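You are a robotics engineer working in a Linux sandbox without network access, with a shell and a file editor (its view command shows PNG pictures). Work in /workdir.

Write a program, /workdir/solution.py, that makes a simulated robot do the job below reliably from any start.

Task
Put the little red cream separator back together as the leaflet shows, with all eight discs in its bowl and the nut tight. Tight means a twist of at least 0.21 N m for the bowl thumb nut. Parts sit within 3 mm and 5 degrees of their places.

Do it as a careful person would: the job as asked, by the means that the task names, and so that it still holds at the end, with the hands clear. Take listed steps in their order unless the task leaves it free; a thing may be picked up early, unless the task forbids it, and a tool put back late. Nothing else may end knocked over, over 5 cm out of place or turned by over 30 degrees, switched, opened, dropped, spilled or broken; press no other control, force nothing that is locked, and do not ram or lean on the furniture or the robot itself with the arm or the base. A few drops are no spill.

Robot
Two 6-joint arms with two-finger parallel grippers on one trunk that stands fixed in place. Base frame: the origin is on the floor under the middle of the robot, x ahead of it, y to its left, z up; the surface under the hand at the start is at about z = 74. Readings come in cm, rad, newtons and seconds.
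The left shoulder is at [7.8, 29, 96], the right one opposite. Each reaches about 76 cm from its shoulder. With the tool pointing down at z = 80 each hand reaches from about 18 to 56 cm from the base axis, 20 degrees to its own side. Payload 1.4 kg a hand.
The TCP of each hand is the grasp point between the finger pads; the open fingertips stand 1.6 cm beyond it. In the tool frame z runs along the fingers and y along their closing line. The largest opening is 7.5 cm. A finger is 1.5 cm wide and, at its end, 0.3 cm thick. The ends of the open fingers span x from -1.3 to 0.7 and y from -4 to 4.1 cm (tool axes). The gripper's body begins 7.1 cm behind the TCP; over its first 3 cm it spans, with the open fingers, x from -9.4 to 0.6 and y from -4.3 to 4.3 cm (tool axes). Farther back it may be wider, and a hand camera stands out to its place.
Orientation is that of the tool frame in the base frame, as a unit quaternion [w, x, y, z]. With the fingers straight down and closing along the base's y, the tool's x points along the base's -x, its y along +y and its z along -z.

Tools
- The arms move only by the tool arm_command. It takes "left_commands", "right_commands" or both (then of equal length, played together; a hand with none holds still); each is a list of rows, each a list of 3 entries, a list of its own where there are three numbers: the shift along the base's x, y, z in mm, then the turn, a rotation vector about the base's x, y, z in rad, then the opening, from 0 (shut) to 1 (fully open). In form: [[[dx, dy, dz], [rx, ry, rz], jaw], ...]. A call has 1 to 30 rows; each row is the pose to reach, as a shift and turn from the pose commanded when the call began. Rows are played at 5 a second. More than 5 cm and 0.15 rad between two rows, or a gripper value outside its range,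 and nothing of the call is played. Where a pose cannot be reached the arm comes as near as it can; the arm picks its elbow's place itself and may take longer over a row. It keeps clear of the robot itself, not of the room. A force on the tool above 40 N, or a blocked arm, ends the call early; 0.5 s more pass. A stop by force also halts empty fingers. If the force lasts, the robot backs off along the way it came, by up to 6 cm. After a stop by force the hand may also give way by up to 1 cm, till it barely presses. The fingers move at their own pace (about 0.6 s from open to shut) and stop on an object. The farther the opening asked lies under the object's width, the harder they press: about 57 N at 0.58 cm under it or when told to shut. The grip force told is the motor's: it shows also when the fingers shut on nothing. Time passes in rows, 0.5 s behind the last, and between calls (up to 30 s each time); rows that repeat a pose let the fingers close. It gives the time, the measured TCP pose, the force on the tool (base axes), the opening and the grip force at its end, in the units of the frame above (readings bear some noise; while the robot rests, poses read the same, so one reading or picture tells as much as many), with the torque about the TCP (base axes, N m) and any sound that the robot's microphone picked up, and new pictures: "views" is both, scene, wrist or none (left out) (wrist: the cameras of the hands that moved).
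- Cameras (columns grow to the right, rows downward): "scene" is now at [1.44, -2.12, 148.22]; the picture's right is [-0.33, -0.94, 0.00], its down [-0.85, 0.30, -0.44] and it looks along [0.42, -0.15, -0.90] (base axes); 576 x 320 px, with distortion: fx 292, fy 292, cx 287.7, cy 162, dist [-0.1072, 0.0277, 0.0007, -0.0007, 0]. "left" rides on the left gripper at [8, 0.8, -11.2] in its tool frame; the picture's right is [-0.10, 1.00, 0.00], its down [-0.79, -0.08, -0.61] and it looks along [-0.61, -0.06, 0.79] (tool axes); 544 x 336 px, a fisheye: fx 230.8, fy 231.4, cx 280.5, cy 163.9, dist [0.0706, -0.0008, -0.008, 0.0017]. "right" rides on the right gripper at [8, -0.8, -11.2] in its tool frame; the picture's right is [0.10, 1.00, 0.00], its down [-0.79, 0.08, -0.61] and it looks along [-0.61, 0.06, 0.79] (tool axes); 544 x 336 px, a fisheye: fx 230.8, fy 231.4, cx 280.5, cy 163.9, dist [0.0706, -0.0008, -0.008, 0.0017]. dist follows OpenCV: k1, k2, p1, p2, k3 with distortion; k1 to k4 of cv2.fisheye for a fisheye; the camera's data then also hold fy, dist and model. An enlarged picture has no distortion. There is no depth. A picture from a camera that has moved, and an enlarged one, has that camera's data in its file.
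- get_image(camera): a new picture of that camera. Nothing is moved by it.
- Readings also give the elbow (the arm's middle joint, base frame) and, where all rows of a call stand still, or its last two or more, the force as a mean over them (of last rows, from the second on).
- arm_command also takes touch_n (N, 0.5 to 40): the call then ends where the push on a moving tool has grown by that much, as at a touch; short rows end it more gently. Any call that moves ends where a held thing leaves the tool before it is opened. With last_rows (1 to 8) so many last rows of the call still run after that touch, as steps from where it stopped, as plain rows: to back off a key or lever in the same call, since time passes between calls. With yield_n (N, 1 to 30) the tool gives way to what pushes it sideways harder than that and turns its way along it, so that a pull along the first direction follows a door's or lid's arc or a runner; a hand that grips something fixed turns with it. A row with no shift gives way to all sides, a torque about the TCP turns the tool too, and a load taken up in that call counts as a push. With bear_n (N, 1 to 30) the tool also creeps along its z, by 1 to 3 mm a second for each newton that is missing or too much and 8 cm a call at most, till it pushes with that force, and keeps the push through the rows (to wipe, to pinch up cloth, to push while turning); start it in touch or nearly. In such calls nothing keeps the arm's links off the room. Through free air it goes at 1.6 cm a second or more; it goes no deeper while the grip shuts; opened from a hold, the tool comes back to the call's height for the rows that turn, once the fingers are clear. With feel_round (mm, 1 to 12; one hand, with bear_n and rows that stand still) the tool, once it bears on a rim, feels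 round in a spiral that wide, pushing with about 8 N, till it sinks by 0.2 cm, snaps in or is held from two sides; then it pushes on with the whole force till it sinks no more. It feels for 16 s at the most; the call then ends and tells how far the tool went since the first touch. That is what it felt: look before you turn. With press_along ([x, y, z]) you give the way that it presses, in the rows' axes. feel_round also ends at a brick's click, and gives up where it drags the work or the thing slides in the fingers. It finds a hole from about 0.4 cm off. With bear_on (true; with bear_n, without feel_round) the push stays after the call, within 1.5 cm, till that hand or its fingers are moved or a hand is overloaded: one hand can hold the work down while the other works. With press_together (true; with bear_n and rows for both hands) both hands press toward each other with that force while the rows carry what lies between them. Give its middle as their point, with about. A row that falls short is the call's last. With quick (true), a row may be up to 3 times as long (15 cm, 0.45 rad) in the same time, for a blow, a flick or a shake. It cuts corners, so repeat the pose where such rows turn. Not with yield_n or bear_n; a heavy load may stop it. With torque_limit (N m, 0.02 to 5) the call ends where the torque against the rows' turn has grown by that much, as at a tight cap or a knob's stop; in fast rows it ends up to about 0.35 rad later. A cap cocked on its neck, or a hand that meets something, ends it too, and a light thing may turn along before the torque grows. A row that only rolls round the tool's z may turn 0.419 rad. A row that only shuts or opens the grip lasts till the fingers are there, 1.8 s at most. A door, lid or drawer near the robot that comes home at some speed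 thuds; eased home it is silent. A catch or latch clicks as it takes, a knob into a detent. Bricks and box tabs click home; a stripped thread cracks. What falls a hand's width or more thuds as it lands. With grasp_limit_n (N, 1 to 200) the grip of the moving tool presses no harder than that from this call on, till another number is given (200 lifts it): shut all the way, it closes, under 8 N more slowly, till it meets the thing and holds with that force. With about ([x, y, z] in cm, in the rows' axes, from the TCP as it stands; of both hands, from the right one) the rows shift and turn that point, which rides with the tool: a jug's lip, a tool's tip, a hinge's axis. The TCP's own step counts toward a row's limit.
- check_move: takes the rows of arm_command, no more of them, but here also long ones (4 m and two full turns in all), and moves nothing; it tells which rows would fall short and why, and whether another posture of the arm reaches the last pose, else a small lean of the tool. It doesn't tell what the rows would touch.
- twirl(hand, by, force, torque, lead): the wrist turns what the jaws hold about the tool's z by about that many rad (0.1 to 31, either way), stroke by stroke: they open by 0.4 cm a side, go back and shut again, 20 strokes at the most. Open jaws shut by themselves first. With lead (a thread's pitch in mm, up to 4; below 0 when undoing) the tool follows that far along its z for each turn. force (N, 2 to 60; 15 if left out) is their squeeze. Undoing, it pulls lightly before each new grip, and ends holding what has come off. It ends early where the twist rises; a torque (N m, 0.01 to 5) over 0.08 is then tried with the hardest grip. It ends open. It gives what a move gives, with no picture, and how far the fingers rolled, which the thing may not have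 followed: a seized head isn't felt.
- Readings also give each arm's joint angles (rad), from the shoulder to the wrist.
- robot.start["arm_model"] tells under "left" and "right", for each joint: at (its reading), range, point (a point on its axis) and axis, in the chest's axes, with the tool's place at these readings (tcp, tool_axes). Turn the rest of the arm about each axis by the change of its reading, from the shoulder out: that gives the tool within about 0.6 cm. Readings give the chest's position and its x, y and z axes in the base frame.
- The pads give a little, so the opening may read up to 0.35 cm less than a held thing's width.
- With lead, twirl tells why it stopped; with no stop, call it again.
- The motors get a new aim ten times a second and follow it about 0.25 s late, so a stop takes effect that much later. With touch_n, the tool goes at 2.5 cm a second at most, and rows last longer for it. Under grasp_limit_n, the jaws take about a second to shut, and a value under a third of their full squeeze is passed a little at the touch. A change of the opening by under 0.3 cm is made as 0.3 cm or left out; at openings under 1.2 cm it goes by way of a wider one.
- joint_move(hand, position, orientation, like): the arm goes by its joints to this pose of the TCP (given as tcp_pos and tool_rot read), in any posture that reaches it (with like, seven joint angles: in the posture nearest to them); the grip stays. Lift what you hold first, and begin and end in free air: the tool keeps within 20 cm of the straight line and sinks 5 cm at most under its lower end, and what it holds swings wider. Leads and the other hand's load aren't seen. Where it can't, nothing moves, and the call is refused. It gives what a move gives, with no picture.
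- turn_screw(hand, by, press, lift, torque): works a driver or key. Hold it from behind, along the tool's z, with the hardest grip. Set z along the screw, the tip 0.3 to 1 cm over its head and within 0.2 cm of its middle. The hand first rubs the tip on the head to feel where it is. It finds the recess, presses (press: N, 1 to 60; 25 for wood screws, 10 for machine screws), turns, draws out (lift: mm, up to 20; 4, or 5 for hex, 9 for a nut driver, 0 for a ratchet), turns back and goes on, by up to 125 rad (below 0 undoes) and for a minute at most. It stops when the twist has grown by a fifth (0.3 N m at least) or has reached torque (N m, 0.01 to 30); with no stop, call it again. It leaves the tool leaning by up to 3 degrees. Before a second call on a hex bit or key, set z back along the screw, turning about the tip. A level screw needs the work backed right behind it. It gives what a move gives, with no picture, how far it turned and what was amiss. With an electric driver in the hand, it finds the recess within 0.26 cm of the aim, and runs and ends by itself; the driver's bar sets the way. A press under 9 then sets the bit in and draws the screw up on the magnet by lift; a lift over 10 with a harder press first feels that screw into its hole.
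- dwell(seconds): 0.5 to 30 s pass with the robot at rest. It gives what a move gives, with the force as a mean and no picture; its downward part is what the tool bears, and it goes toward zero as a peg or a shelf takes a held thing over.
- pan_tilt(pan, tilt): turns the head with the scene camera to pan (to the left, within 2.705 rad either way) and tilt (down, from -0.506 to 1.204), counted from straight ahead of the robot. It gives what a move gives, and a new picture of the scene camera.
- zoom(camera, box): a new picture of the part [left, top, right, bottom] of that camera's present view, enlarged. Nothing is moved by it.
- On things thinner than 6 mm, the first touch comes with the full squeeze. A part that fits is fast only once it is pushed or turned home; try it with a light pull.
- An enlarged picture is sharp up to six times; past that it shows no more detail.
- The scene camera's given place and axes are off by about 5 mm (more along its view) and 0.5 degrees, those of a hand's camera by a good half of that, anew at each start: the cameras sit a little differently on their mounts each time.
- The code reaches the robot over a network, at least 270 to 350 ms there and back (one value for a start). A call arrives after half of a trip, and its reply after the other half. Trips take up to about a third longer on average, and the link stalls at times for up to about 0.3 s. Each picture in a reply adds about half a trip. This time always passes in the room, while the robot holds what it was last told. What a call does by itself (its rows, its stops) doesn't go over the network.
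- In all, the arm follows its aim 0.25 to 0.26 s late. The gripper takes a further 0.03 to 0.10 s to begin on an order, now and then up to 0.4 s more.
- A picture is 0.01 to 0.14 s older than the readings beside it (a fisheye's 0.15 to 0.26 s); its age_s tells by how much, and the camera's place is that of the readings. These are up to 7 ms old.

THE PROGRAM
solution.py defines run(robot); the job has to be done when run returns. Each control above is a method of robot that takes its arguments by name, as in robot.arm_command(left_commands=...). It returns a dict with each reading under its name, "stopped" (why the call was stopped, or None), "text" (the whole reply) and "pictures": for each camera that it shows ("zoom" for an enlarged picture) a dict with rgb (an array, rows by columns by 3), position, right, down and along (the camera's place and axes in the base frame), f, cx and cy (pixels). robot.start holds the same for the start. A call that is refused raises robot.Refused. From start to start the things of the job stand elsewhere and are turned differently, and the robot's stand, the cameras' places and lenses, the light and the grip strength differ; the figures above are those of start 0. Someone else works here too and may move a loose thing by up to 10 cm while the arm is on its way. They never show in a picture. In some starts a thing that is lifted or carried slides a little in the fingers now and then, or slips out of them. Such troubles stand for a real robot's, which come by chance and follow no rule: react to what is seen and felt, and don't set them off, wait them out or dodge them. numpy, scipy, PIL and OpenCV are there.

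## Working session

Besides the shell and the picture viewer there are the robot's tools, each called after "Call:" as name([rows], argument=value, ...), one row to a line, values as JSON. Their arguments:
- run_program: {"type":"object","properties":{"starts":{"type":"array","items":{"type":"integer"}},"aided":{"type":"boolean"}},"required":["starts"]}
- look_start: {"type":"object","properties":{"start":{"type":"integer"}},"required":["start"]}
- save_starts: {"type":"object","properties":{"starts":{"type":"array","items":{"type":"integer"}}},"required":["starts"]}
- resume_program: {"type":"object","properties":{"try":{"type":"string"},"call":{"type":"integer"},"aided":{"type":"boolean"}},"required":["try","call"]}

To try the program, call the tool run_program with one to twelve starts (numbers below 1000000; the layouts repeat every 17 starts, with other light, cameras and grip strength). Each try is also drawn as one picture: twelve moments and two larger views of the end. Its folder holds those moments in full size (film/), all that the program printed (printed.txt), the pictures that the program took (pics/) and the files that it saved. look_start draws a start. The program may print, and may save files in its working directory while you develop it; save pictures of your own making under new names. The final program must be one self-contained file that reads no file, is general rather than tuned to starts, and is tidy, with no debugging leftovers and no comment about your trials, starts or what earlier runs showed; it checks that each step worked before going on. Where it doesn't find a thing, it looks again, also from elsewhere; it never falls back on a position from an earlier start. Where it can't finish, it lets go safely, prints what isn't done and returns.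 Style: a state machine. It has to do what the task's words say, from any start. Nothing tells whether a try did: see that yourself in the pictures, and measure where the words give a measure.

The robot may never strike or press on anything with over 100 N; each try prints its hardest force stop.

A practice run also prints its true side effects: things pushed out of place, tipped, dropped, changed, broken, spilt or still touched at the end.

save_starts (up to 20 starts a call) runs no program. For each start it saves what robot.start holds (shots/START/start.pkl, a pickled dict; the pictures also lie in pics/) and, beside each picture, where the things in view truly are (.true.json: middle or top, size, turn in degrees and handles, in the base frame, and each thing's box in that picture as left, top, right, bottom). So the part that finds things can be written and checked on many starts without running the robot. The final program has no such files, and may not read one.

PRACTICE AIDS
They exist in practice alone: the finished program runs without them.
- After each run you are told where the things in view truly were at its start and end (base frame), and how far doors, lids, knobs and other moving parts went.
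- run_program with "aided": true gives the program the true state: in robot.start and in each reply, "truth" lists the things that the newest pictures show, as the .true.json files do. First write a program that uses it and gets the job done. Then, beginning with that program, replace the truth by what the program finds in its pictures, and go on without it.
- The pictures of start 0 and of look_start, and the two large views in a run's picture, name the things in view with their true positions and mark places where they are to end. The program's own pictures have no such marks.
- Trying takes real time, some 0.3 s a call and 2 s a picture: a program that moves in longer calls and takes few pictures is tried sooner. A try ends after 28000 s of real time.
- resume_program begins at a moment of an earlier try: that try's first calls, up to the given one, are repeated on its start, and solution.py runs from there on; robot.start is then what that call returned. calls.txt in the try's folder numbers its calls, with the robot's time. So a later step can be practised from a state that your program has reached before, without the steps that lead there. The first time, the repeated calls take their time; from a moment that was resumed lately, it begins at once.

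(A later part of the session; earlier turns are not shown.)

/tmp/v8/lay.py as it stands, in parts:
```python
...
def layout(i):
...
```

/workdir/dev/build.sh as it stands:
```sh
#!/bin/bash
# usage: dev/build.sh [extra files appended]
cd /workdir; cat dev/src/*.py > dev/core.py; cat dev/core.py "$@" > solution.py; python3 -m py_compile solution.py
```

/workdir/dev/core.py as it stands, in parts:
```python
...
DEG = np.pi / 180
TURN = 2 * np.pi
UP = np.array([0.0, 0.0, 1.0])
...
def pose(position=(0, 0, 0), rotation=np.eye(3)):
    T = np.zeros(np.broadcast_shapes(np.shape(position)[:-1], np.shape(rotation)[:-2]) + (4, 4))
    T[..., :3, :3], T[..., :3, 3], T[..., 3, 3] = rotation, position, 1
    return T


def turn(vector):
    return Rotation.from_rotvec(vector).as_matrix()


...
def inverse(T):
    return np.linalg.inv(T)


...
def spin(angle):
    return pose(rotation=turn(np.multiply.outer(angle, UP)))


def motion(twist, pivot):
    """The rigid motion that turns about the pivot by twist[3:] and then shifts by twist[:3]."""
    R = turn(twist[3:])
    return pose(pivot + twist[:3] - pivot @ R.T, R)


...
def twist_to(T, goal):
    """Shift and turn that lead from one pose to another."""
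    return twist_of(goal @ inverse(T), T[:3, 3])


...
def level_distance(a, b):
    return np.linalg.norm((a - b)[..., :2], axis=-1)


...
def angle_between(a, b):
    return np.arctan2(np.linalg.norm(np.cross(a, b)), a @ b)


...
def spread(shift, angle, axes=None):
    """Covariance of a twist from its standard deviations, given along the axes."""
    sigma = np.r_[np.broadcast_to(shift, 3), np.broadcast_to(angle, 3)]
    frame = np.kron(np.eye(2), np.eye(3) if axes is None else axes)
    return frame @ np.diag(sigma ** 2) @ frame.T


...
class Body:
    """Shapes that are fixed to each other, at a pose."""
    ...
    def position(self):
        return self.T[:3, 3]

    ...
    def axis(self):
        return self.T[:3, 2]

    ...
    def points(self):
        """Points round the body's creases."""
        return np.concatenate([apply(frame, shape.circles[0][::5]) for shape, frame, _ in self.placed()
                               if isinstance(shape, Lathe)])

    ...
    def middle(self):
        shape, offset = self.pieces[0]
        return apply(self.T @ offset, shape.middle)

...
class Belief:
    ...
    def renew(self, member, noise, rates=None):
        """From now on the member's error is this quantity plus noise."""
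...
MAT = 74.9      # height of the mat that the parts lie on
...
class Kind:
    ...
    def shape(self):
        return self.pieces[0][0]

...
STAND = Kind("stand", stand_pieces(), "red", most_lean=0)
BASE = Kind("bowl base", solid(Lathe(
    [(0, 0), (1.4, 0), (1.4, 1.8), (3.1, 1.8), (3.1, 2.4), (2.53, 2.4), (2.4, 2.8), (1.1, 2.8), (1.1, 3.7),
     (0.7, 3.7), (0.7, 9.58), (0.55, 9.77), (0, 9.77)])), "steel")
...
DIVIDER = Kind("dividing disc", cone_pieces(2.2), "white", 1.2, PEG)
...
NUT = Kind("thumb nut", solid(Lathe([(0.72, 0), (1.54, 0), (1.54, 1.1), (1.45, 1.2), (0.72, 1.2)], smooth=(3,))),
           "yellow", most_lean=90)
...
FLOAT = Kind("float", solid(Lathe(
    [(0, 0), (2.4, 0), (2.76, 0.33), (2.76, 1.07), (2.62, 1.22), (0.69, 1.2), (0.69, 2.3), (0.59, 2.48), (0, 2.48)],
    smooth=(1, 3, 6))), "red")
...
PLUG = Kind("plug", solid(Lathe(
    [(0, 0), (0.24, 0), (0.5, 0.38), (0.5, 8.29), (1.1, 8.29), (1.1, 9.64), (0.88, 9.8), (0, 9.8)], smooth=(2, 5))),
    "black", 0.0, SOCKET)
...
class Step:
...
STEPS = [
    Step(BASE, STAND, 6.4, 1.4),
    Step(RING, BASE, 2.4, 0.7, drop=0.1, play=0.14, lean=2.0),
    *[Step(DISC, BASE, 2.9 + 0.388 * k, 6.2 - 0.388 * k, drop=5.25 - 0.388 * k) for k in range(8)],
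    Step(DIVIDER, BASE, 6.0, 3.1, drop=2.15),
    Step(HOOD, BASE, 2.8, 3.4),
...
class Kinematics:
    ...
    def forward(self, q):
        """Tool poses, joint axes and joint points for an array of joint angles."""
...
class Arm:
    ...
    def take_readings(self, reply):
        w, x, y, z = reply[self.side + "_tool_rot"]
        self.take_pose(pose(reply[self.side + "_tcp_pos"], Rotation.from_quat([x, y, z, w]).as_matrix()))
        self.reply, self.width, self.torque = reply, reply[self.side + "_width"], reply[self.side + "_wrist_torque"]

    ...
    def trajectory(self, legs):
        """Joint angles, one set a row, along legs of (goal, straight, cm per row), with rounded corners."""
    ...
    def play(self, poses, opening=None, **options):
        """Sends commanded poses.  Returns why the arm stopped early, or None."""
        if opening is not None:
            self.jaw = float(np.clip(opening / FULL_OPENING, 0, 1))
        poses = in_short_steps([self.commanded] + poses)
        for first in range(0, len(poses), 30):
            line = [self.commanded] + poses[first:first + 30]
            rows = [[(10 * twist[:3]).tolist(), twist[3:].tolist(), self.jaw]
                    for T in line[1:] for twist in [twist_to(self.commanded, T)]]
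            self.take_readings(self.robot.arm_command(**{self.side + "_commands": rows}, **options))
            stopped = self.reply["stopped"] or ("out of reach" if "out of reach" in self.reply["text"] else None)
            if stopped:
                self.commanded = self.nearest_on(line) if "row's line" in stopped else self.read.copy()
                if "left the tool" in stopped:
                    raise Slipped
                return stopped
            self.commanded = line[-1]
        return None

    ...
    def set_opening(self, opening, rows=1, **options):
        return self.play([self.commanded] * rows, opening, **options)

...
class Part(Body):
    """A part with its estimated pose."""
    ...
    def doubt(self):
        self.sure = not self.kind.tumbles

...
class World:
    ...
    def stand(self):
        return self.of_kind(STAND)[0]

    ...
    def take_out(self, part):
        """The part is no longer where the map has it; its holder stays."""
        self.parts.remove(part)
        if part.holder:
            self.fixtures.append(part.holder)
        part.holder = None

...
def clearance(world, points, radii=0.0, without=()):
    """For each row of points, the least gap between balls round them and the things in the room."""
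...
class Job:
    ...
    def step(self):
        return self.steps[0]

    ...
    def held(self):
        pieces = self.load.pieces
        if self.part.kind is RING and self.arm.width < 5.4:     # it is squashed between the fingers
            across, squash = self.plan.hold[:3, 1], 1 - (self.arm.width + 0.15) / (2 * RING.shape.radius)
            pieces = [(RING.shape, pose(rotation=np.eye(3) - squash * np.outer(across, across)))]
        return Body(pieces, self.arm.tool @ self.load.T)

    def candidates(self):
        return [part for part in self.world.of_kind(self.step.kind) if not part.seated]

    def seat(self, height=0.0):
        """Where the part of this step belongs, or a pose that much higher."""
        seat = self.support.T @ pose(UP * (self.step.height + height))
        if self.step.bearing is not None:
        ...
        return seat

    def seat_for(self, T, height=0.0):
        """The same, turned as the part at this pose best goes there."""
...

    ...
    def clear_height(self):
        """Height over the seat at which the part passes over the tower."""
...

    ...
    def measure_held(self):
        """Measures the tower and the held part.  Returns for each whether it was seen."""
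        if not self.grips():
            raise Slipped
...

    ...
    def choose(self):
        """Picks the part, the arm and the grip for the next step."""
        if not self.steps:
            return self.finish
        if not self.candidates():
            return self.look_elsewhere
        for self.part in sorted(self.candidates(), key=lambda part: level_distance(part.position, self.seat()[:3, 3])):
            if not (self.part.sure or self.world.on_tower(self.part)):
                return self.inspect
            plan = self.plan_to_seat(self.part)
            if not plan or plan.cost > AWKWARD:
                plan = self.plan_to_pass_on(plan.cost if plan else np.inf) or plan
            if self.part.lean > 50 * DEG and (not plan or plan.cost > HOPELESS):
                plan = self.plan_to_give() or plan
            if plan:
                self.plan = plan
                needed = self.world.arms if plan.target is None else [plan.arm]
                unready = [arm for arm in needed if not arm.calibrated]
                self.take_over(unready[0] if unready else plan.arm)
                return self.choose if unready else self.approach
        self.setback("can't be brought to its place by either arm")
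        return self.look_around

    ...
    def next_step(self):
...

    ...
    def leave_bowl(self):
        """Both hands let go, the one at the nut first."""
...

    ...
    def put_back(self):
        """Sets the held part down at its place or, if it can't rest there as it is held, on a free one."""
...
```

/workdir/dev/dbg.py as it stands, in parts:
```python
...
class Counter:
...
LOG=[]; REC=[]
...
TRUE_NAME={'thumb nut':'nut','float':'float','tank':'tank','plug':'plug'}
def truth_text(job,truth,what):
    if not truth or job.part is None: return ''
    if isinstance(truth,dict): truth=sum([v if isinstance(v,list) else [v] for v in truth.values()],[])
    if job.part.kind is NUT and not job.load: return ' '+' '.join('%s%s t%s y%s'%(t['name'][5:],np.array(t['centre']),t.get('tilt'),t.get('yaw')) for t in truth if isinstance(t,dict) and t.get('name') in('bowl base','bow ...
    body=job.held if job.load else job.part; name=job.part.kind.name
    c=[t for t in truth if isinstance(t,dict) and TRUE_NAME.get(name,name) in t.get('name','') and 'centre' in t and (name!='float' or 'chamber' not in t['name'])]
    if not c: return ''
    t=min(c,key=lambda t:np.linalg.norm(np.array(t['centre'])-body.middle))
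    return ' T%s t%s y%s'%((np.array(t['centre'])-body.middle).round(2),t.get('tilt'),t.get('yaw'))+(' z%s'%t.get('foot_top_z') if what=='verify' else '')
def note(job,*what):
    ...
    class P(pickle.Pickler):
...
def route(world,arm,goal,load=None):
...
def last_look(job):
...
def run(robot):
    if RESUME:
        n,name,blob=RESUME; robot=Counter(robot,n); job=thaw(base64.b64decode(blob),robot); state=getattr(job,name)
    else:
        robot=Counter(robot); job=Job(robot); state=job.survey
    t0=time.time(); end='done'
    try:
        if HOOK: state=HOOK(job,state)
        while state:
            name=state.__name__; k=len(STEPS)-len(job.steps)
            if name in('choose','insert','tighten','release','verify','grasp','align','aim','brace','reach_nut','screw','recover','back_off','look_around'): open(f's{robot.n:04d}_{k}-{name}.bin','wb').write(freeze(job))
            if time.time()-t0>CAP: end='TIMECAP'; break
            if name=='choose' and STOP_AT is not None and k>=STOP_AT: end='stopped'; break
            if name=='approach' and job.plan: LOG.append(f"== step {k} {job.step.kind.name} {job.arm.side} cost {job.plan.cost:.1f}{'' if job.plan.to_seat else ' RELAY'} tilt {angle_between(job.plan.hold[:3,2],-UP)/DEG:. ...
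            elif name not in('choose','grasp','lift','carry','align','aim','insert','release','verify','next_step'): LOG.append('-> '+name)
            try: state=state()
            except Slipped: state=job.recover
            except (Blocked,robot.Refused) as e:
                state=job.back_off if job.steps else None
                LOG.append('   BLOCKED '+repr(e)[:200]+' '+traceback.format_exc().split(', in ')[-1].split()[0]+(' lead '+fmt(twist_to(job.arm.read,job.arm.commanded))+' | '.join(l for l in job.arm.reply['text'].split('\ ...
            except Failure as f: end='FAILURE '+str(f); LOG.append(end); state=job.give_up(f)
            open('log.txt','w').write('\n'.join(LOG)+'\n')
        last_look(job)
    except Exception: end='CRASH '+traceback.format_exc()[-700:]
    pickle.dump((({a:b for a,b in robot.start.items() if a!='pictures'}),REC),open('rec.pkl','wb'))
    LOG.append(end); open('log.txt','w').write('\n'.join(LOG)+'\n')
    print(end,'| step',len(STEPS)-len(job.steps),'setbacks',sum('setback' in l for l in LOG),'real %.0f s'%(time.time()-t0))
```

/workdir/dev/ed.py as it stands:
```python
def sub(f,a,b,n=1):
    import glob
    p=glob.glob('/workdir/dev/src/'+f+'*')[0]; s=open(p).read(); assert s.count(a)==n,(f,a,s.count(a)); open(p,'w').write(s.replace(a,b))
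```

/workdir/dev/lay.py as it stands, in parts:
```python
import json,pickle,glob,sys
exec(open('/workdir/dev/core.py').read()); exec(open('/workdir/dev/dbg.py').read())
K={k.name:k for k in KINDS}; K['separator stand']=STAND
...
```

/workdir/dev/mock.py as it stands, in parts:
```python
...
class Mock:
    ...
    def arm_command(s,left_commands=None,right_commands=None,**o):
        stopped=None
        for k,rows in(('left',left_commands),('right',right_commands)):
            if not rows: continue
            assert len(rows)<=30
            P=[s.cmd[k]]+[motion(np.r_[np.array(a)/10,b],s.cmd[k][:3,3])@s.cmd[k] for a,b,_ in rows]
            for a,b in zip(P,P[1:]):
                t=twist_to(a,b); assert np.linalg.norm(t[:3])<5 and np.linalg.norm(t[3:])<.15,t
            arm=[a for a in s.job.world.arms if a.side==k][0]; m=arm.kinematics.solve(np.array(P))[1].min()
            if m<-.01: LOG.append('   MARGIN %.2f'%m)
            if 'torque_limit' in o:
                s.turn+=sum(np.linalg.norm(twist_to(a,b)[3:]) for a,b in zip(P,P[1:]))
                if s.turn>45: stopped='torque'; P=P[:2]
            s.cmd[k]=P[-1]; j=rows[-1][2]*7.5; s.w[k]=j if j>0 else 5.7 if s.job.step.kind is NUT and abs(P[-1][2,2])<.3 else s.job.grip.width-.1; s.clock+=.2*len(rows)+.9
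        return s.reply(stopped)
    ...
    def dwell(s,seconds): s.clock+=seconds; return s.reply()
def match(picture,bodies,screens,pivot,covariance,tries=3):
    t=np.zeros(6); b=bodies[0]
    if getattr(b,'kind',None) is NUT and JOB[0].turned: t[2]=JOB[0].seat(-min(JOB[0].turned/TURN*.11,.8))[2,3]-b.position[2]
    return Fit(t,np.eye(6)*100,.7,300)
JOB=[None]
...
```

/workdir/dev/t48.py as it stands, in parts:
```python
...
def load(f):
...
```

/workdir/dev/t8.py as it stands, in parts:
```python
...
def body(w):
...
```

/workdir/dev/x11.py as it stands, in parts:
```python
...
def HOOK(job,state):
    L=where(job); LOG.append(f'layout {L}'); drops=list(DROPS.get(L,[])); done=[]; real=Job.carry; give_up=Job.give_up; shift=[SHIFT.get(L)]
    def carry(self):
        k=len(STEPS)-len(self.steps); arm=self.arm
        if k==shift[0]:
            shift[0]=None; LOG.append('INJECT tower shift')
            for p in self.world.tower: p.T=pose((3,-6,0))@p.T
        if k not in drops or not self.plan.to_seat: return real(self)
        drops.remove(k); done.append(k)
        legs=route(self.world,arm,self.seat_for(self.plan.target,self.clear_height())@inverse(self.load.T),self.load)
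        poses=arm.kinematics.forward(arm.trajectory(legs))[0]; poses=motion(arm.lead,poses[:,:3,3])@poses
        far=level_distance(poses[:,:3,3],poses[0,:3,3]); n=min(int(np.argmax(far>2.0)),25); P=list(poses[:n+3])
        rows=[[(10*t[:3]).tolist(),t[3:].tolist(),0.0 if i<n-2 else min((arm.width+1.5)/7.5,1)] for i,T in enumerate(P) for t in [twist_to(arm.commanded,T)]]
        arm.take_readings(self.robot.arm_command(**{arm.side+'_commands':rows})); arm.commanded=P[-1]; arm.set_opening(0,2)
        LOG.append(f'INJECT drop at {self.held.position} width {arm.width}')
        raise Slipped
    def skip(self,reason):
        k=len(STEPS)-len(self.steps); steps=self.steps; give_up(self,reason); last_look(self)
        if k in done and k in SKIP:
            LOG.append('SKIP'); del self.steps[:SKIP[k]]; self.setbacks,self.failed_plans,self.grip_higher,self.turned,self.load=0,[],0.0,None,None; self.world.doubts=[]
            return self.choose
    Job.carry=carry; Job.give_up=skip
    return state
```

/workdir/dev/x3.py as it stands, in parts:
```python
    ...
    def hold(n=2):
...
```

```bash
cd /workdir; sed -i 's/else s.job.grip.width-.1; s.clock/else (s.job.grip if k==s.job.arm.side else GRIPS[s.job.step.kind]).width-.1; s.clock/; s/5.7 if s.job.step.kind is NUT and abs(P\[-1\]\[2,2\])<.3 else/5.7 if s.job.step.kind is NUT and s.job.turned is not None and abs(P[-1][2,2])<.3 else/' dev/mock.py
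sed -i "s/def match(picture,bodies,screens,pivot,covariance,tries=3):/def identify(s,picture,part): part.sure=True; return True\nWorld.identify=identify\n&/" dev/mock.py
cat > dev/t50.py <<'EOF'
# fallen parts in the mock
exec(open('/workdir/dev/mock.py').read().split("if __name__")[0])
FALL=[(0,108),(0,47),(1,0),(5,180),(5,0),(9,180),(10,124),(10,180),(11,90),(11,180),(12,90),(16,148),(18,86)]
def one(c):
    i,(k,lean),seed=c; rng=np.random.default_rng(seed); LOG.clear(); job=layout(i); w=job.world; JOB[0]=job
    for _ in range(k):
        job.part=min(job.candidates(),key=lambda p:level_distance(p.position,w.stand.position)); w.take_out(job.part); job.part.T=job.seat(); w.parts.append(job.part); job.next_step()
    del job.take_over
    part=min(job.candidates(),key=lambda p:level_distance(p.position,w.stand.position)); home=part.position.copy(); w.take_out(part)
    for _ in range(500):
        b=Body(part.pieces,spin(rng.uniform(0,TURN))@pose(rotation=turn([0,lean*DEG,0]))); at=home+(w.stand.position-home)*rng.uniform(0,.5)+rng.normal(0,3,3)
        b.T=pose(np.r_[at[:2]-b.middle[:2],MAT-b.bottom])@b.T
        if clearance(w,b.points()[None])[0]>.5: break
    part=Part(part.kind,b.T); w.parts.append(part); others=[p for p in job.candidates() if p is not part]; job.candidates=lambda:[part]
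    for a in w.arms: a.commanded=a.read.copy()
    for p in w.parts: w.belief.renew(p,spread(.1,.01))
    r=Counter(Mock(job)); job.robot=r
    for a in w.arms: a.robot=r
    state=job.choose; t=time.process_time(); end='ok'; out=[]
    try:
        while state.__name__ not in('next_step','brace','look_around'):
            n=state.__name__
            if n=='approach': out.append(f"{job.arm.side[0]}{'G' if job.plan.target is None else '' if job.plan.to_seat else 'R'} c{job.plan.cost:.0f} t{np.arctan2(np.hypot(*job.plan.hold[:2,2]),-job.plan.hold[2,2])/DEG:.0f}")
            if n=='put_back': out.append('PB')
            state=state()
        end=state.__name__
    except Failure as f: end='FAILURE '+str(f)
    except Exception: end=traceback.format_exc()[-900:]
    return f'L{i} {part.kind.name[-6:]} {lean} {b.middle[:2].round()} {b.axis.round(1)[:2]} {end[:4] if len(end)<12 else end} {time.process_time()-t:.0f}s '+' '.join(out)+' '+' '.join(l.split('] ',1)[-1] for l in LOG if 'MARGIN' in l or 'setback' in l or 'ROUTE' in l or 'offer' in l)[:260]
if __name__=='__main__':
    os.makedirs('/tmp/mock',exist_ok=True); os.chdir('/tmp/mock')
    import multiprocessing as mp
    F=[FALL[int(a)] for a in sys.argv[2:]] or FALL
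    for r in mp.Pool(2).imap(one,[(i,f,i*100+j) for j,f in enumerate(F) for i in eval(sys.argv[1])]): print(r,flush=True)
EOF
cd dev; OMP_NUM_THREADS=1 timeout 570 python3 t50.py "[0,1,9,14]"
```

```text
L0 l base 108 [50.  2.] [-0.6 -0.7] next 8s lG c5 t100 offer [40. 14. 89.] [-0.09 -0.49 -0.87] 0.02 10.00
L1 l base 108 [58. 10.] [ 0.5 -0.8] next 6s lG c3 t130 offer [33. -7. 96.] [ 0.5  -0.87 -0.  ] 1.44 30.00
L9 l base 108 [51. -6.] [1. 0.] next 7s lG c3 t140 offer [33. -7. 96.] [ 0.5  -0.87 -0.  ] 0.02 10.00
L14 l base 108 [59. -3.] [0.2 0.9] next 7s rG c12 t120 offer [33.  7. 96.] [ 0.5   0.87 -0.  ] 6.44 50.00
L0 l base 47 [48. -1.] [-0.6  0.3] next 3s r c3 t15 
L1 l base 47 [58. 12.] [ 0.7 -0.3] look 2s  setback can't be brought to its place by either arm
L9 l base 47 [44. -9.] [-0.1 -0.7] next 5s rR c5 t20 PB r c0 t10 
L14 l base 47 [52. -4.] [0.7 0. ] next 3s r c15 t60 
L0 l ring 0 [47.  1.] [0. 0.] next 2s l c4 t25 
L1 l ring 0 [59. 11.] [0. 0.] next 2s l c4 t25 
L9 l ring 0 [48. -6.] [0. 0.] next 2s r c2 t20 
L14 l ring 0 [57. -1.] [0. 0.] next 3s r c4 t25 
L0 e disc 180 [30.  7.] [0. 0.] next 8s lG c1 t160 offer [ 40. -14.  96.] [ 0.5  -0.87 -0.  ] 1.44 30.00
L1 e disc 180 [39. 14.] [-0.  0.] next 6s lG c1 t180 offer [33. -7. 96.] [ 0.5  -0.87 -0.  ] 1.44 30.00
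L9 e disc 180 [30. -4.] [0. 0.] next 6s lG c1 t180 offer [33. -7. 96.] [ 0.5  -0.87 -0.  ] 1.45 30.00
L14 e disc 180 [39.  2.] [0. 0.] next 6s lG c1 t180 offer [33. -7. 96.] [ 0.5  -0.87 -0.  ] 1.44 30.00
L0 e disc 0 [33. -2.] [0. 0.] next 3s r c1 t5 
L1 e disc 0 [39. 17.] [0. 0.] next 2s l c4 t25 
L9 e disc 0 [29. -2.] [0. 0.] next 3s r c1 t5 
L14 e disc 0 [38. -6.] [0. 0.] next 2s r c1 t15 
L0 e disc 180 [32. 17.] [-0. -0.] next 7s lG c1 t170 offer [33. -7. 96.] [ 0.5  -0.87 -0.  ] 1.44 30.00
L1 e disc 180 [44. 25.] [0. 0.] next 9s lG c2 t180 offer [33. -7. 96.] [ 0.5  -0.87 -0.  ] 1.44 30.00
L9 e disc 180 [31. 13.] [-0.  0.] next 7s lG c1 t170 offer [ 26.  -7. 110.] [ 0.47 -0.81  0.34] 1.45 30.00
L14 e disc 180 [31. 21.] [-0.  0.] next 9s lG c0 t180 offer [33. -7. 96.] [ 0.5  -0.87 -0.  ] 1.44 30.00
L0 g disc 124 [34.  7.] [-0.8 -0.2] next 10s rG c9 t120 offer [ 33. -14.  96.] [-0.09  0.49 -0.87] 1.44 30.00
L1 g disc 124 [50. 17.] [0.3 0.8] next 10s lG c4 t130 offer [33. -7. 96.] [ 0.5  -0.87 -0.  ] 0.75 25.00
L9 g disc 124 [46. -3.] [ 0.8 -0.3] next 7s lG c2 t140 offer [33. -7. 96.] [ 0.5  -0.87 -0.  ] 0.29 20.00
L14 g disc 124 [51. -1.] [0.8 0.2] next 9s lG c2 t150 offer [33. -7. 96.] [ 0.5  -0.87 -0.  ] 0.29 20.00
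L0 g disc 180 [41. -1.] [-0. -0.] next 9s lG c2 t150 offer [ 40. -14.  96.] [ 0.5  -0.87 -0.  ] 1.44 30.00
L1 g disc 180 [55. 15.] [0. 0.] next 7s lG c2 t170 offer [ 33. -14.  96.] [ 0.5  -0.87 -0.  ] 3.49 40.00
L9 g disc 180 [40. -5.] [-0.  0.] next 7s lG c0 t170 offer [33. -7. 96.] [ 0.5  -0.87 -0.  ] 1.45 30.00
L14 g disc 180 [51.  3.] [-0. -0.] next 8s lG c1 t160 offer [ 40. -14.  96.] [ 0.5  -0.87 -0.  ] 1.44 30.00
L0 l hood 90 [50. 24.] [-0.8  0.6] next 4s l c17 t40 
L1 l hood 90 [56. 27.] [0.9 0.5] next 46s lG c5 t110 PB lG c8 t100 PB r c14 t55 setback can't be turned over setback can't be turned over
L9 l hood 90 [49.  9.] [-0.9 -0.4] next 6s r c21 t50 
L14 l hood 90 [55.  2.] [-0.7  0.8] next 47s rG c14 t100 PB lG c8 t110 PB lG c5 t130 setback can't be turned over setback can't be turned over offer [33. -7. 96.] [ 0.5  -0.87 -0.  ] 0.29 20.00
L0 l hood 180 [48. 36.] [-0.  0.] next 8s lG c0 t180 offer [ 26.  -7. 110.] [ 0.47 -0.81  0.34] 1.44 30.00
L1 l hood 180 [55. 15.] [-0. -0.] next 8s lG c2 t170 offer [ 26.  -7. 110.] [ 0.47 -0.81  0.34] 1.44 30.00
L9 l hood 180 [47.  6.] [-0. -0.] next 9s lG c0 t170 offer [ 26.  -7. 110.] [ 0.47 -0.81  0.34] 1.45 30.00
L14 l hood 180 [51. -1.] [ 0. -0.] next 9s lG c1 t160 offer [ 40. -14.  96.] [ 0.5  -0.87 -0.  ] 1.44 30.00
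L0 mb nut 90 [40. 24.] [ 1.  -0.3] brac 27s lG c3 t120 PB lG c5 t140 setback can't be turned over offer [33. -7. 96.] [ 0.5  -0.87 -0.  ] 1.78 20.00
L1 mb nut 90 [54. 26.] [ 0.9 -0.4] brac 37s lG c6 t110 PB lG c9 t110 PB rG c9 t100 setback can't be turned over setback can't be turned over offer [ 40. -14.  89.] [ 0.09  0.49 -0.87] 3.05 25.00
L9 mb nut 90 [47. 18.] [-0.4 -0.9] brac 5s r c13 t45 
L14 mb nut 90 [51. 10.] [0.5 0.8] brac 5s l c16 t55 
L0 float 148 [ 52. -21.] [0.4 0.4] next 11s rG c2 t160 offer [ 26.   7. 110.] [0.47 0.81 0.34] 1.78 40.00
L1 float 148 [ 59. -15.] [0.3 0.4] next 10s rG c3 t170 offer [33.  7. 96.] [ 0.5   0.87 -0.  ] 1.79 40.00
L9 float 148 [ 51. -33.] [-0.5  0.2] next 11s rG c5 t140 offer [47. 14. 96.] [ 0.77  0.64 -0.  ] 4.02 50.00
L14 float 148 [ 64. -29.] [ 0.1 -0.5] next 11s rG c10 t140 offer [47. 14. 96.] [ 0.77  0.64 -0.  ] 6.04 50.00
L0 plug 86 [ 48. -19.] [-0.  1.] next 14s rG c14 t100 offer [26.  7. 89.] [ 0.47  0.17 -0.87] 2.78 60.00    ROUTE gap -3.4 (ends 0.8 2.2)    MARGIN -0.02
L1 plug 86 [ 54. -13.] [0.7 0.7] next 10s rG c9 t130 offer [33. 14. 89.] [ 0.47  0.81 -0.34] 2.79 60.00
L9 plug 86 [ 51. -39.] [ 1.  -0.1] look 2s  setback can't be brought to its place by either arm
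L14 plug 86 [ 54. -30.] [0.2 1. ] next 14s rG c11 t110 PB r c4 t45 offer [ 33. -14.  96.] [-0.09  0.49 -0.87] inf 0.00    ROUTE gap 0.7 (ends 2.8 1.2)
```

```bash
cd /workdir; python3 - <<'EOF'
exec(open('/workdir/dev/ed.py').read())
sub('g','self.part.lean > 50 * DEG and (not plan','self.part.lean > 40 * DEG and (not plan')
s=open('/workdir/dev/dbg.py').read()
s=s.replace("""'recover','back_off','look_around')""","""'recover','back_off','look_around','inspect','hand_over')""")
s=s.replace("""{'' if job.plan.to_seat else ' RELAY'} tilt {angle_between(job.plan.hold[:3,2],-UP)/DEG:.0f} at {job.part.position}")""","""{' GIVE' if job.plan.target is None else '' if job.plan.to_seat else ' RELAY'} tilt {angle_between(job.plan.hold[:3,2],-UP)/DEG:.0f} at {job.part.position} lean {job.part.lean/DEG:.0f}")""")
s=s.replace("""    body=job.held if job.load else job.part; name=job.part.kind.name
""","""    body=job.held if job.load else job.part; name=job.part.kind.name
    if what in('inspect','around','near','elsewhere','closely'):
        near=job.lost_at if job.lost_at is not None else body.middle
        return ' TRUE '+' '.join('%s t%s'%(t['centre'],t.get('tilt')) for t in truth if isinstance(t,dict) and TRUE_NAME.get(name,name) in t.get('name','') and 'centre' in t and not any(np.linalg.norm(q.middle-t['centre'])<1.6 and q.sure and q.lean<.1 and q is not job.world.parts[-1] for q in job.world.parts))
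""").replace("if job.part.kind is NUT and not job.load:","if job.part.kind is NUT and not job.load and job.turned is not None:")
open('/workdir/dev/dbg.py','w').write(s)
EOF
cat > dev/x12.py <<'EOF'
def where(job):
    t=job.robot.start['truth']
    if isinstance(t,dict): t=sum([v if isinstance(v,list) else [v] for v in t.values()],[])
    c=np.array([x for x in t if 'stand' in x['name']][0]['centre'][:2])
    S={0:(41,-10),1:(50,-.7),2:(45,-10.4),3:(40,-17.5),4:(46,-10),7:(46,-20),8:(40.5,-15),9:(41,-20),13:(45,-5),14:(51,-15),16:(51,-5)}
    return min(S,key=lambda k:np.linalg.norm(c-S[k]))
# items: (step, how) how: None | share of the route at which it is dropped | 'flip'; virtual steps end at align
DIV=Step(DIVIDER,BASE,2.9,6.2,drop=5.25)
def V(kind): return Step(kind,STAND,9.0,1.0,play=9)
B=(STEPS[0],None)
def discs(*how): return [B]+[(STEPS[2+k],h) for k,h in enumerate(how)]
SCRIPT={0:discs(.15,.3,.4),1:discs(.25,.35,.2),13:[(STEPS[0],.35),(DIV,.3)],3:[B,(STEPS[11],None),(STEPS[12],'flip')],14:discs(.3,.38,.22),8:[(V(PLUG),.35),(V(FLOAT),.35),(V(NUT),.3)]}
CAP=3300
def HOOK(job,state):
    L=where(job); LOG.append(f'layout {L}'); items=list(SCRIPT[L]); job.steps=[s for s,_ in items]; todo={id(s):h for s,h in items}
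    real={n:getattr(Job,n) for n in('carry','give_up','align','choose','screw','next_step')}
    def skip(self):
        self.steps.pop(0); self.setbacks,self.failed_plans,self.grip_higher,self.turned,self.load,self.lost_at=0,[],0.0,None,None,None; self.world.doubts=[]
        return self.choose
    def choose(self):
        if self.steps and todo.get(id(self.step))=='flip':
            todo[id(self.step)]=None; p=self.candidates()[0]; p.T=p.T@pose((0,0,p.kind.shape.height),turn([np.pi,0,0])); LOG.append('INJECT flip')
        return real['choose'](self)
    def carry(self):
        how=todo.get(id(self.step)); arm=self.arm
        if how is None or self.plan.target is None or not self.plan.to_seat: return real['carry'](self)
        todo[id(self.step)]=None
        legs=route(self.world,arm,self.seat_for(self.plan.target,self.clear_height())@inverse(self.load.T),self.load)
        poses=arm.kinematics.forward(arm.trajectory(legs))[0]; poses=motion(arm.lead,poses[:,:3,3])@poses
        n=int(how*len(poses)); P=list(poses[:n+4])[:29]
        rows=[[(10*t[:3]).tolist(),t[3:].tolist(),0.0 if i<n else min((arm.width+1.5)/7.5,1)] for i,T in enumerate(P) for t in [twist_to(arm.commanded,T)]]
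        arm.take_readings(self.robot.arm_command(**{arm.side+'_commands':rows})); arm.commanded=P[-1]; arm.set_opening(0,2)
        LOG.append(f'INJECT drop row {n}/{len(poses)} path {(P[n+1]-P[0])[:3,3]} at {self.held.position} width {arm.width}')
        raise Slipped
    def align(self):
        if self.step.play<9: return real['align'](self)
        self.measure_held(); self.part.doubt(); self.put_back(); LOG.append('VIRTUAL done'); return skip(self)
    def screw(self):
        if self.turned>1.5*TURN: LOG.append('ENOUGH'); last_look(self); self.leave_bowl(); return skip(self)
        return real['screw'](self)
    def give_up(self,reason):
        real['give_up'](self,reason); last_look(self); LOG.append('SKIP')
        return skip(self) if self.step.kind is not BASE else None
    for f in(choose,carry,align,screw,give_up): setattr(Job,f.__name__,f)
    return state
EOF
dev/build.sh dev/dbg.py dev/x12.py
```

```text
(no output)
```

Call:
run_program(starts=[51,52,64,54,65,59], aided=true)

```text
start 51: the program ran to its end; ended at 536 s after 148 calls; force stops 0; side effects: none; picture: runs/030_start51/film.png
truly, at the start (base frame, cm): separator stand middle [41.0, -10.0, 79.4], turned -90.0 degrees; bowl base middle [49.5, 3.0, 80.0], turned -90.0 degrees; bowl ring middle [50.0, 11.5, 76.1], turned -90.0 degrees; cone disc middle [27.0, 3.5, 76.7], turned -90.0 degrees; cone disc middle [27.0, 11.5, 76.7], turned -90.0 degrees; cone disc middle [27.0, 19.5, 76.7], turned -90.0 degrees; cone disc middle [27.0, 27.5, 76.7], turned -90.0 degrees; cone disc middle [34.5, 3.5, 76.7], turned -90.0 degrees; cone disc middle [34.5, 11.5, 76.7], turned -90.0 degrees; cone disc middle [34.5, 19.5, 76.7], turned -90.0 degrees; cone disc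 middle [34.5, 27.5, 76.7], turned -90.0 degrees; dividing disc middle [42.2, 11.5, 77.2], turned -90.0 degrees; bowl hood middle [48.5, 29.8, 77.9], turned -52.0 degrees; skim milk spout middle [28.5, -28.1, 77.5], turned -90.0 degrees; cream spout middle [40.5, -28.1, 77.0], turned -90.0 degrees; float chamber middle [25.1, -46.7, 77.0], turned -132.0 degrees
truly, at the end (base frame, cm): separator stand middle [41.0, -10.0, 79.4], turned -90.0 degrees; bowl base middle [41.1, -10.0, 86.2], turned -109.0 degrees; bowl ring middle [50.0, 11.5, 76.1], turned -90.0 degrees; cone disc middle [41.0, -10.1, 85.2], turned -127.0 degrees; cone disc middle [27.0, 11.5, 76.7], turned -90.0 degrees; cone disc middle [27.0, 19.5, 76.7], turned -90.0 degrees; cone disc middle [41.0, -10.1, 84.8], turned -115.0 degrees; cone disc middle [41.0, -10.1, 85.6], turned -82.0 degrees; cone disc middle [34.5, 19.5, 76.7], turned -90.0 degrees; cone disc middle [34.5, 27.5, 76.7], turned -90.0 degrees; dividing disc middle [42.2, 11.5, 77.2], turned -90.0 degrees; bowl hood middle [48.5, 29.8, 77.9], turned -52.0 degrees; skim milk spout middle [28.5, -28.1, 77.5], turned -90.0 degrees; cream spout middle [40.5, -28.1, 77.0], turned -90.0 degrees; float chamber middle [25.1, -46.7, 77.0], turned -132.0 degrees; float middle [53.0, -10.6, 76.1], turned 95.0 degrees
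done | step 19 setbacks 4 real 1852 s

start 52: the program ran to its end; ended at 596 s after 169 calls; force stops 0; side effects: none; picture: runs/030_start52/film.png
truly, at the start (base frame, cm): separator stand middle [49.7, -0.8, 79.4], turned -89.0 degrees; bowl base middle [57.9, 12.4, 80.0], turned -89.0 degrees; bowl ring middle [58.3, 20.9, 76.1], turned -89.0 degrees; cone disc middle [35.4, 12.5, 76.7], turned -89.0 degrees; cone disc middle [35.3, 20.5, 76.7], turned -89.0 degrees; cone disc middle [35.1, 28.5, 76.7], turned -89.0 degrees; cone disc middle [35.0, 36.5, 76.7], turned -89.0 degrees; cone disc middle [42.9, 12.6, 76.7], turned -89.0 degrees; cone disc middle [42.8, 20.6, 76.7], turned -89.0 degrees; cone disc middle [42.6, 28.6, 76.7], turned -89.0 degrees; cone disc middle [42.5, 36.6, 76.7], turned -89.0 degrees; dividing disc middle [50.5, 20.7, 77.2], turned -89.0 degrees; bowl hood middle [58.5, 33.4, 77.9], turned -79.0 degrees; skim milk spout middle [37.5, -19.1, 77.5], turned -89.0 degrees; cream spout middle [49.5, -18.8, 77.0], turned -89.0 degrees; float chamber middle [34.0, -43.7, 77.0], turned 33.0 degrees
truly, at the end (base frame, cm): separator stand middle [49.7, -0.8, 79.4], turned -89.0 degrees; bowl base middle [49.7, -0.8, 86.2], turned -107.0 degrees; bowl ring middle [58.3, 20.9, 76.1], turned -89.0 degrees; cone disc middle [49.7, -0.9, 85.2], turned 118.0 degrees; cone disc middle [35.3, 20.5, 76.7], turned -89.0 degrees; cone disc middle [35.1, 28.5, 76.7], turned -89.0 degrees; cone disc middle [35.0, 36.5, 76.7], turned -89.0 degrees; cone disc middle [49.7, -0.9, 84.8], turned -73.0 degrees; cone disc middle [49.7, -0.8, 85.6], turned -118.0 degrees; cone disc middle [42.6, 28.6, 76.7], turned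 -89.0 degrees; cone disc middle [42.5, 36.6, 76.7], turned -89.0 degrees; dividing disc middle [50.5, 20.7, 77.2], turned -89.0 degrees; bowl hood middle [58.5, 33.4, 77.9], turned -79.0 degrees; skim milk spout middle [37.5, -19.1, 77.5], turned -89.0 degrees; cream spout middle [49.5, -18.8, 77.0], turned -89.0 degrees; float chamber middle [34.0, -43.7, 77.0], turned 33.0 degrees
done | step 19 setbacks 3 real 2022 s

start 64: the program ran to its end; ended at 13 s after 8 calls; force stops 0; side effects: none; picture: runs/030_start64/film.png
truly, at the start (base frame, cm): separator stand middle [45.4, -5.1, 79.4], turned -90.0 degrees; bowl base middle [54.0, 7.8, 80.0], turned -90.0 degrees; bowl ring middle [54.6, 16.3, 76.1], turned -90.0 degrees; cone disc middle [31.5, 8.5, 76.7], turned -90.0 degrees; cone disc middle [31.6, 16.5, 76.7], turned -90.0 degrees; cone disc middle [31.7, 24.5, 76.7], turned -90.0 degrees; cone disc middle [31.7, 32.5, 76.7], turned -90.0 degrees; cone disc middle [39.0, 8.4, 76.7], turned -90.0 degrees; cone disc middle [39.1, 16.4, 76.7], turned -90.0 degrees; cone disc middle [39.2, 24.4, 76.7], turned -90.0 degrees; cone disc middle [39.2, 32.4, 76.7], turned -90.0 degrees; dividing disc middle [46.8, 16.4, 77.2], turned -90.0 degrees; bowl hood middle [59.1, 31.5, 77.9], turned 123.0 degrees; skim milk spout middle [32.8, -23.1, 77.5], turned -90.0 degrees; cream spout middle [44.8, -23.2, 77.0], turned -90.0 degrees; float chamber middle [31.6, -45.1, 77.0], turned 180.0 degrees
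truly, at the end (base frame, cm): separator stand middle [45.4, -5.1, 79.4], turned -90.0 degrees; bowl base middle [54.0, 7.8, 80.0], turned -90.0 degrees; bowl ring middle [54.6, 16.3, 76.1], turned -90.0 degrees; cone disc middle [31.5, 8.5, 76.7], turned -90.0 degrees; cone disc middle [31.6, 16.5, 76.7], turned -90.0 degrees; cone disc middle [31.7, 24.5, 76.7], turned -90.0 degrees; cone disc middle [31.7, 32.5, 76.7], turned -90.0 degrees; cone disc middle [39.0, 8.4, 76.7], turned -90.0 degrees; cone disc middle [39.1, 16.4, 76.7], turned -90.0 degrees; cone disc middle [39.2, 24.4, 76.7], turned -90.0 degrees; cone disc middle [39.2, 32.4, 76.7], turned -90.0 degrees; dividing disc middle [46.8, 16.4, 77.2], turned -90.0 degrees; bowl hood middle [59.1, 31.5, 77.9], turned 123.0 degrees; skim milk spout middle [32.8, -23.1, 77.5], turned -90.0 degrees; cream spout middle [44.8, -23.2, 77.0], turned -90.0 degrees; float chamber middle [31.6, -45.1, 77.0], turned 180.0 degrees
CRASH              ~~~~~~^^^^^
  File "solution.py", line 2658, in freeze
    b=io.BytesIO(); v=job.world.head.view; pickle.dump(None if v is None else dict(position=v.T[:3,3],right=v.T[:3,0],down=v.T[:3,1],along=v.T[:3,2],f=v.focal[0],fy=v.focal[1],cx=v.centre[0],cy=v.centre[1],model=v.lens,dist=v.k),b); P(b).dump(job); return zlib.compress(b.getvalue())
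                                                                                                                                                                                                                                         ~~~~~~~~~^^^^^
_pickle.PicklingError: Can't pickle <class '<run_path>.Step'>: import of module '<run_path>' failed
 | step 17 setbacks 0 real 62 s

start 54: the program ran to its end; ended at 790 s after 104 calls; force stops 0; side effects: none; picture: runs/030_start54/film.png
truly, at the start (base frame, cm): separator stand middle [40.0, -17.5, 79.4], turned -89.0 degrees; bowl base middle [48.3, -4.4, 80.0], turned -89.0 degrees; bowl ring middle [48.7, 4.1, 76.1], turned -89.0 degrees; cone disc middle [25.8, -4.2, 76.7], turned -89.0 degrees; cone disc middle [25.7, 3.8, 76.7], turned -89.0 degrees; cone disc middle [25.6, 11.8, 76.7], turned -89.0 degrees; cone disc middle [25.5, 19.8, 76.7], turned -89.0 degrees; cone disc middle [33.3, -4.1, 76.7], turned -89.0 degrees; cone disc middle [33.2, 3.9, 76.7], turned -89.0 degrees; cone disc middle [33.1, 11.9, 76.7], turned -89.0 degrees; cone disc middle [33.0, 19.9, 76.7], turned -89.0 degrees; dividing disc middle [40.9, 4.0, 77.2], turned -89.0 degrees; bowl hood middle [54.4, 20.7, 77.8], turned -180.0 degrees; skim milk spout middle [27.7, -35.7, 77.5], turned -89.0 degrees; cream spout middle [39.7, -35.5, 77.0], turned -89.0 degrees; float chamber middle [27.5, -56.8, 77.0], turned -104.0 degrees
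truly, at the end (base frame, cm): separator stand middle [40.0, -17.5, 79.4], turned -89.0 degrees; bowl base middle [40.0, -17.4, 86.2], turned -98.0 degrees; bowl ring middle [48.7, 4.1, 76.1], turned -89.0 degrees; cone disc middle [25.8, -4.2, 76.7], turned -89.0 degrees; cone disc middle [25.7, 3.8, 76.7], turned -89.0 degrees; cone disc middle [25.6, 11.8, 76.7], turned -89.0 degrees; cone disc middle [25.5, 19.8, 76.7], turned -89.0 degrees; cone disc middle [33.3, -4.1, 76.7], turned -89.0 degrees; cone disc middle [33.2, 3.9, 76.7], turned -89.0 degrees; cone disc middle [33.1, 11.9, 76.7], turned -89.0 degrees; cone disc middle [33.0, 19.9, 76.7], turned -89.0 degrees; dividing disc middle [40.9, 4.0, 77.2], turned -89.0 degrees; bowl hood middle [39.9, -17.5, 86.7], turned 132.0 degrees; skim milk spout middle [27.7, -35.7, 77.5], turned -89.0 degrees; cream spout middle [39.7, -35.5, 77.0], turned -89.0 degrees; float chamber middle [27.5, -56.8, 77.0], turned -104.0 degrees
TIMECAP | step 17 setbacks 3 real 3447 s

start 65: the program ran to its end; ended at 600 s after 163 calls; force stops 0; side effects: none; picture: runs/030_start65/film.png
truly, at the start (base frame, cm): separator stand middle [51.0, -15.0, 79.4], turned -90.0 degrees; bowl base middle [52.7, -1.4, 79.8], turned 90.0 degrees; bowl ring middle [60.0, 6.5, 76.1], turned -90.0 degrees; cone disc middle [37.0, -1.5, 76.7], turned -90.0 degrees; cone disc middle [37.0, 6.5, 76.7], turned -90.0 degrees; cone disc middle [37.0, 14.5, 76.7], turned -90.0 degrees; cone disc middle [37.0, 22.5, 76.7], turned -90.0 degrees; cone disc middle [44.5, -1.5, 76.7], turned -90.0 degrees; cone disc middle [44.5, 6.5, 76.7], turned -90.0 degrees; cone disc middle [44.5, 14.5, 76.7], turned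 -90.0 degrees; cone disc middle [44.5, 22.5, 76.7], turned -90.0 degrees; dividing disc middle [52.2, 6.5, 77.2], turned -90.0 degrees; bowl hood middle [56.2, 14.6, 77.9], turned 85.0 degrees; skim milk spout middle [38.5, -33.1, 77.5], turned -90.0 degrees; cream spout middle [50.5, -33.1, 77.0], turned -90.0 degrees; float chamber middle [38.4, -57.7, 77.0], turned 91.0 degrees
truly, at the end (base frame, cm): separator stand middle [51.0, -15.0, 79.4], turned -90.0 degrees; bowl base middle [51.0, -15.0, 86.2], turned 80.0 degrees; bowl ring middle [60.0, 6.5, 76.1], turned -90.0 degrees; cone disc middle [51.0, -15.0, 85.2], turned 90.0 degrees; cone disc middle [37.0, 6.5, 76.7], turned -90.0 degrees; cone disc middle [37.0, 14.5, 76.7], turned -90.0 degrees; cone disc middle [37.0, 22.5, 76.7], turned -90.0 degrees; cone disc middle [51.1, -15.1, 84.8], turned 2.0 degrees; cone disc middle [51.0, -15.1, 85.6], turned -92.0 degrees; cone disc middle [44.5, 14.5, 76.7], turned -90.0 degrees; cone disc middle [44.5, 22.5, 76.7], turned -90.0 degrees; dividing disc middle [52.2, 6.5, 77.2], turned -90.0 degrees; bowl hood middle [56.2, 14.6, 77.9], turned 85.0 degrees; skim milk spout middle [38.5, -33.1, 77.5], turned -90.0 degrees; cream spout middle [50.5, -33.1, 77.0], turned -90.0 degrees; float chamber middle [38.4, -57.7, 77.0], turned 91.0 degrees
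done | step 19 setbacks 3 real 2001 s

start 59: the program ran to its end; ended at 14 s after 8 calls; force stops 0; side effects: none; picture: runs/030_start59/film.png
truly, at the start (base frame, cm): separator stand middle [40.3, -14.7, 79.4], turned -88.0 degrees; bowl base middle [42.8, -0.6, 79.8], turned 91.0 degrees; bowl ring middle [48.7, 7.1, 76.1], turned -88.0 degrees; cone disc middle [25.9, -1.6, 76.7], turned -88.0 degrees; cone disc middle [25.7, 6.4, 76.7], turned -88.0 degrees; cone disc middle [25.4, 14.4, 76.7], turned -88.0 degrees; cone disc middle [25.2, 22.4, 76.7], turned -88.0 degrees; cone disc middle [33.4, -1.4, 76.7], turned -88.0 degrees; cone disc middle [33.2, 6.6, 76.7], turned -88.0 degrees; cone disc middle [32.9, 14.6, 76.7], turned -88.0 degrees; cone disc middle [32.7, 22.6, 76.7], turned -88.0 degrees; dividing disc middle [40.9, 6.9, 77.2], turned -88.0 degrees; bowl hood middle [51.3, 16.2, 77.9], turned 178.0 degrees; skim milk spout middle [28.4, -33.1, 77.5], turned -88.0 degrees; cream spout middle [40.4, -32.7, 77.0], turned -88.0 degrees; float chamber middle [29.1, -56.7, 77.0], turned 81.0 degrees
truly, at the end (base frame, cm): separator stand middle [40.3, -14.7, 79.4], turned -88.0 degrees; bowl base middle [42.8, -0.6, 79.8], turned 91.0 degrees; bowl ring middle [48.7, 7.1, 76.1], turned -88.0 degrees; cone disc middle [25.9, -1.6, 76.7], turned -88.0 degrees; cone disc middle [25.7, 6.4, 76.7], turned -88.0 degrees; cone disc middle [25.4, 14.4, 76.7], turned -88.0 degrees; cone disc middle [25.2, 22.4, 76.7], turned -88.0 degrees; cone disc middle [33.4, -1.4, 76.7], turned -88.0 degrees; cone disc middle [33.2, 6.6, 76.7], turned -88.0 degrees; cone disc middle [32.9, 14.6, 76.7], turned -88.0 degrees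; cone disc middle [32.7, 22.6, 76.7], turned -88.0 degrees; dividing disc middle [40.9, 6.9, 77.2], turned -88.0 degrees; bowl hood middle [51.3, 16.2, 77.9], turned 178.0 degrees; skim milk spout middle [28.4, -33.1, 77.5], turned -88.0 degrees; cream spout middle [40.4, -32.7, 77.0], turned -88.0 degrees; float chamber middle [29.1, -56.7, 77.0], turned 81.0 degrees
CRASH              ~~~~~~^^^^^
  File "solution.py", line 2658, in freeze
    b=io.BytesIO(); v=job.world.head.view; pickle.dump(None if v is None else dict(position=v.T[:3,3],right=v.T[:3,0],down=v.T[:3,1],along=v.T[:3,2],f=v.focal[0],fy=v.focal[1],cx=v.centre[0],cy=v.centre[1],model=v.lens,dist=v.k),b); P(b).dump(job); return zlib.compress(b.getvalue())
                                                                                                                                                                                                                                         ~~~~~~~~~^^^^^
_pickle.PicklingError: Can't pickle <class '<run_path>.Step'>: import of module '<run_path>' failed
 | step 16 setbacks 0 real 68 s
```

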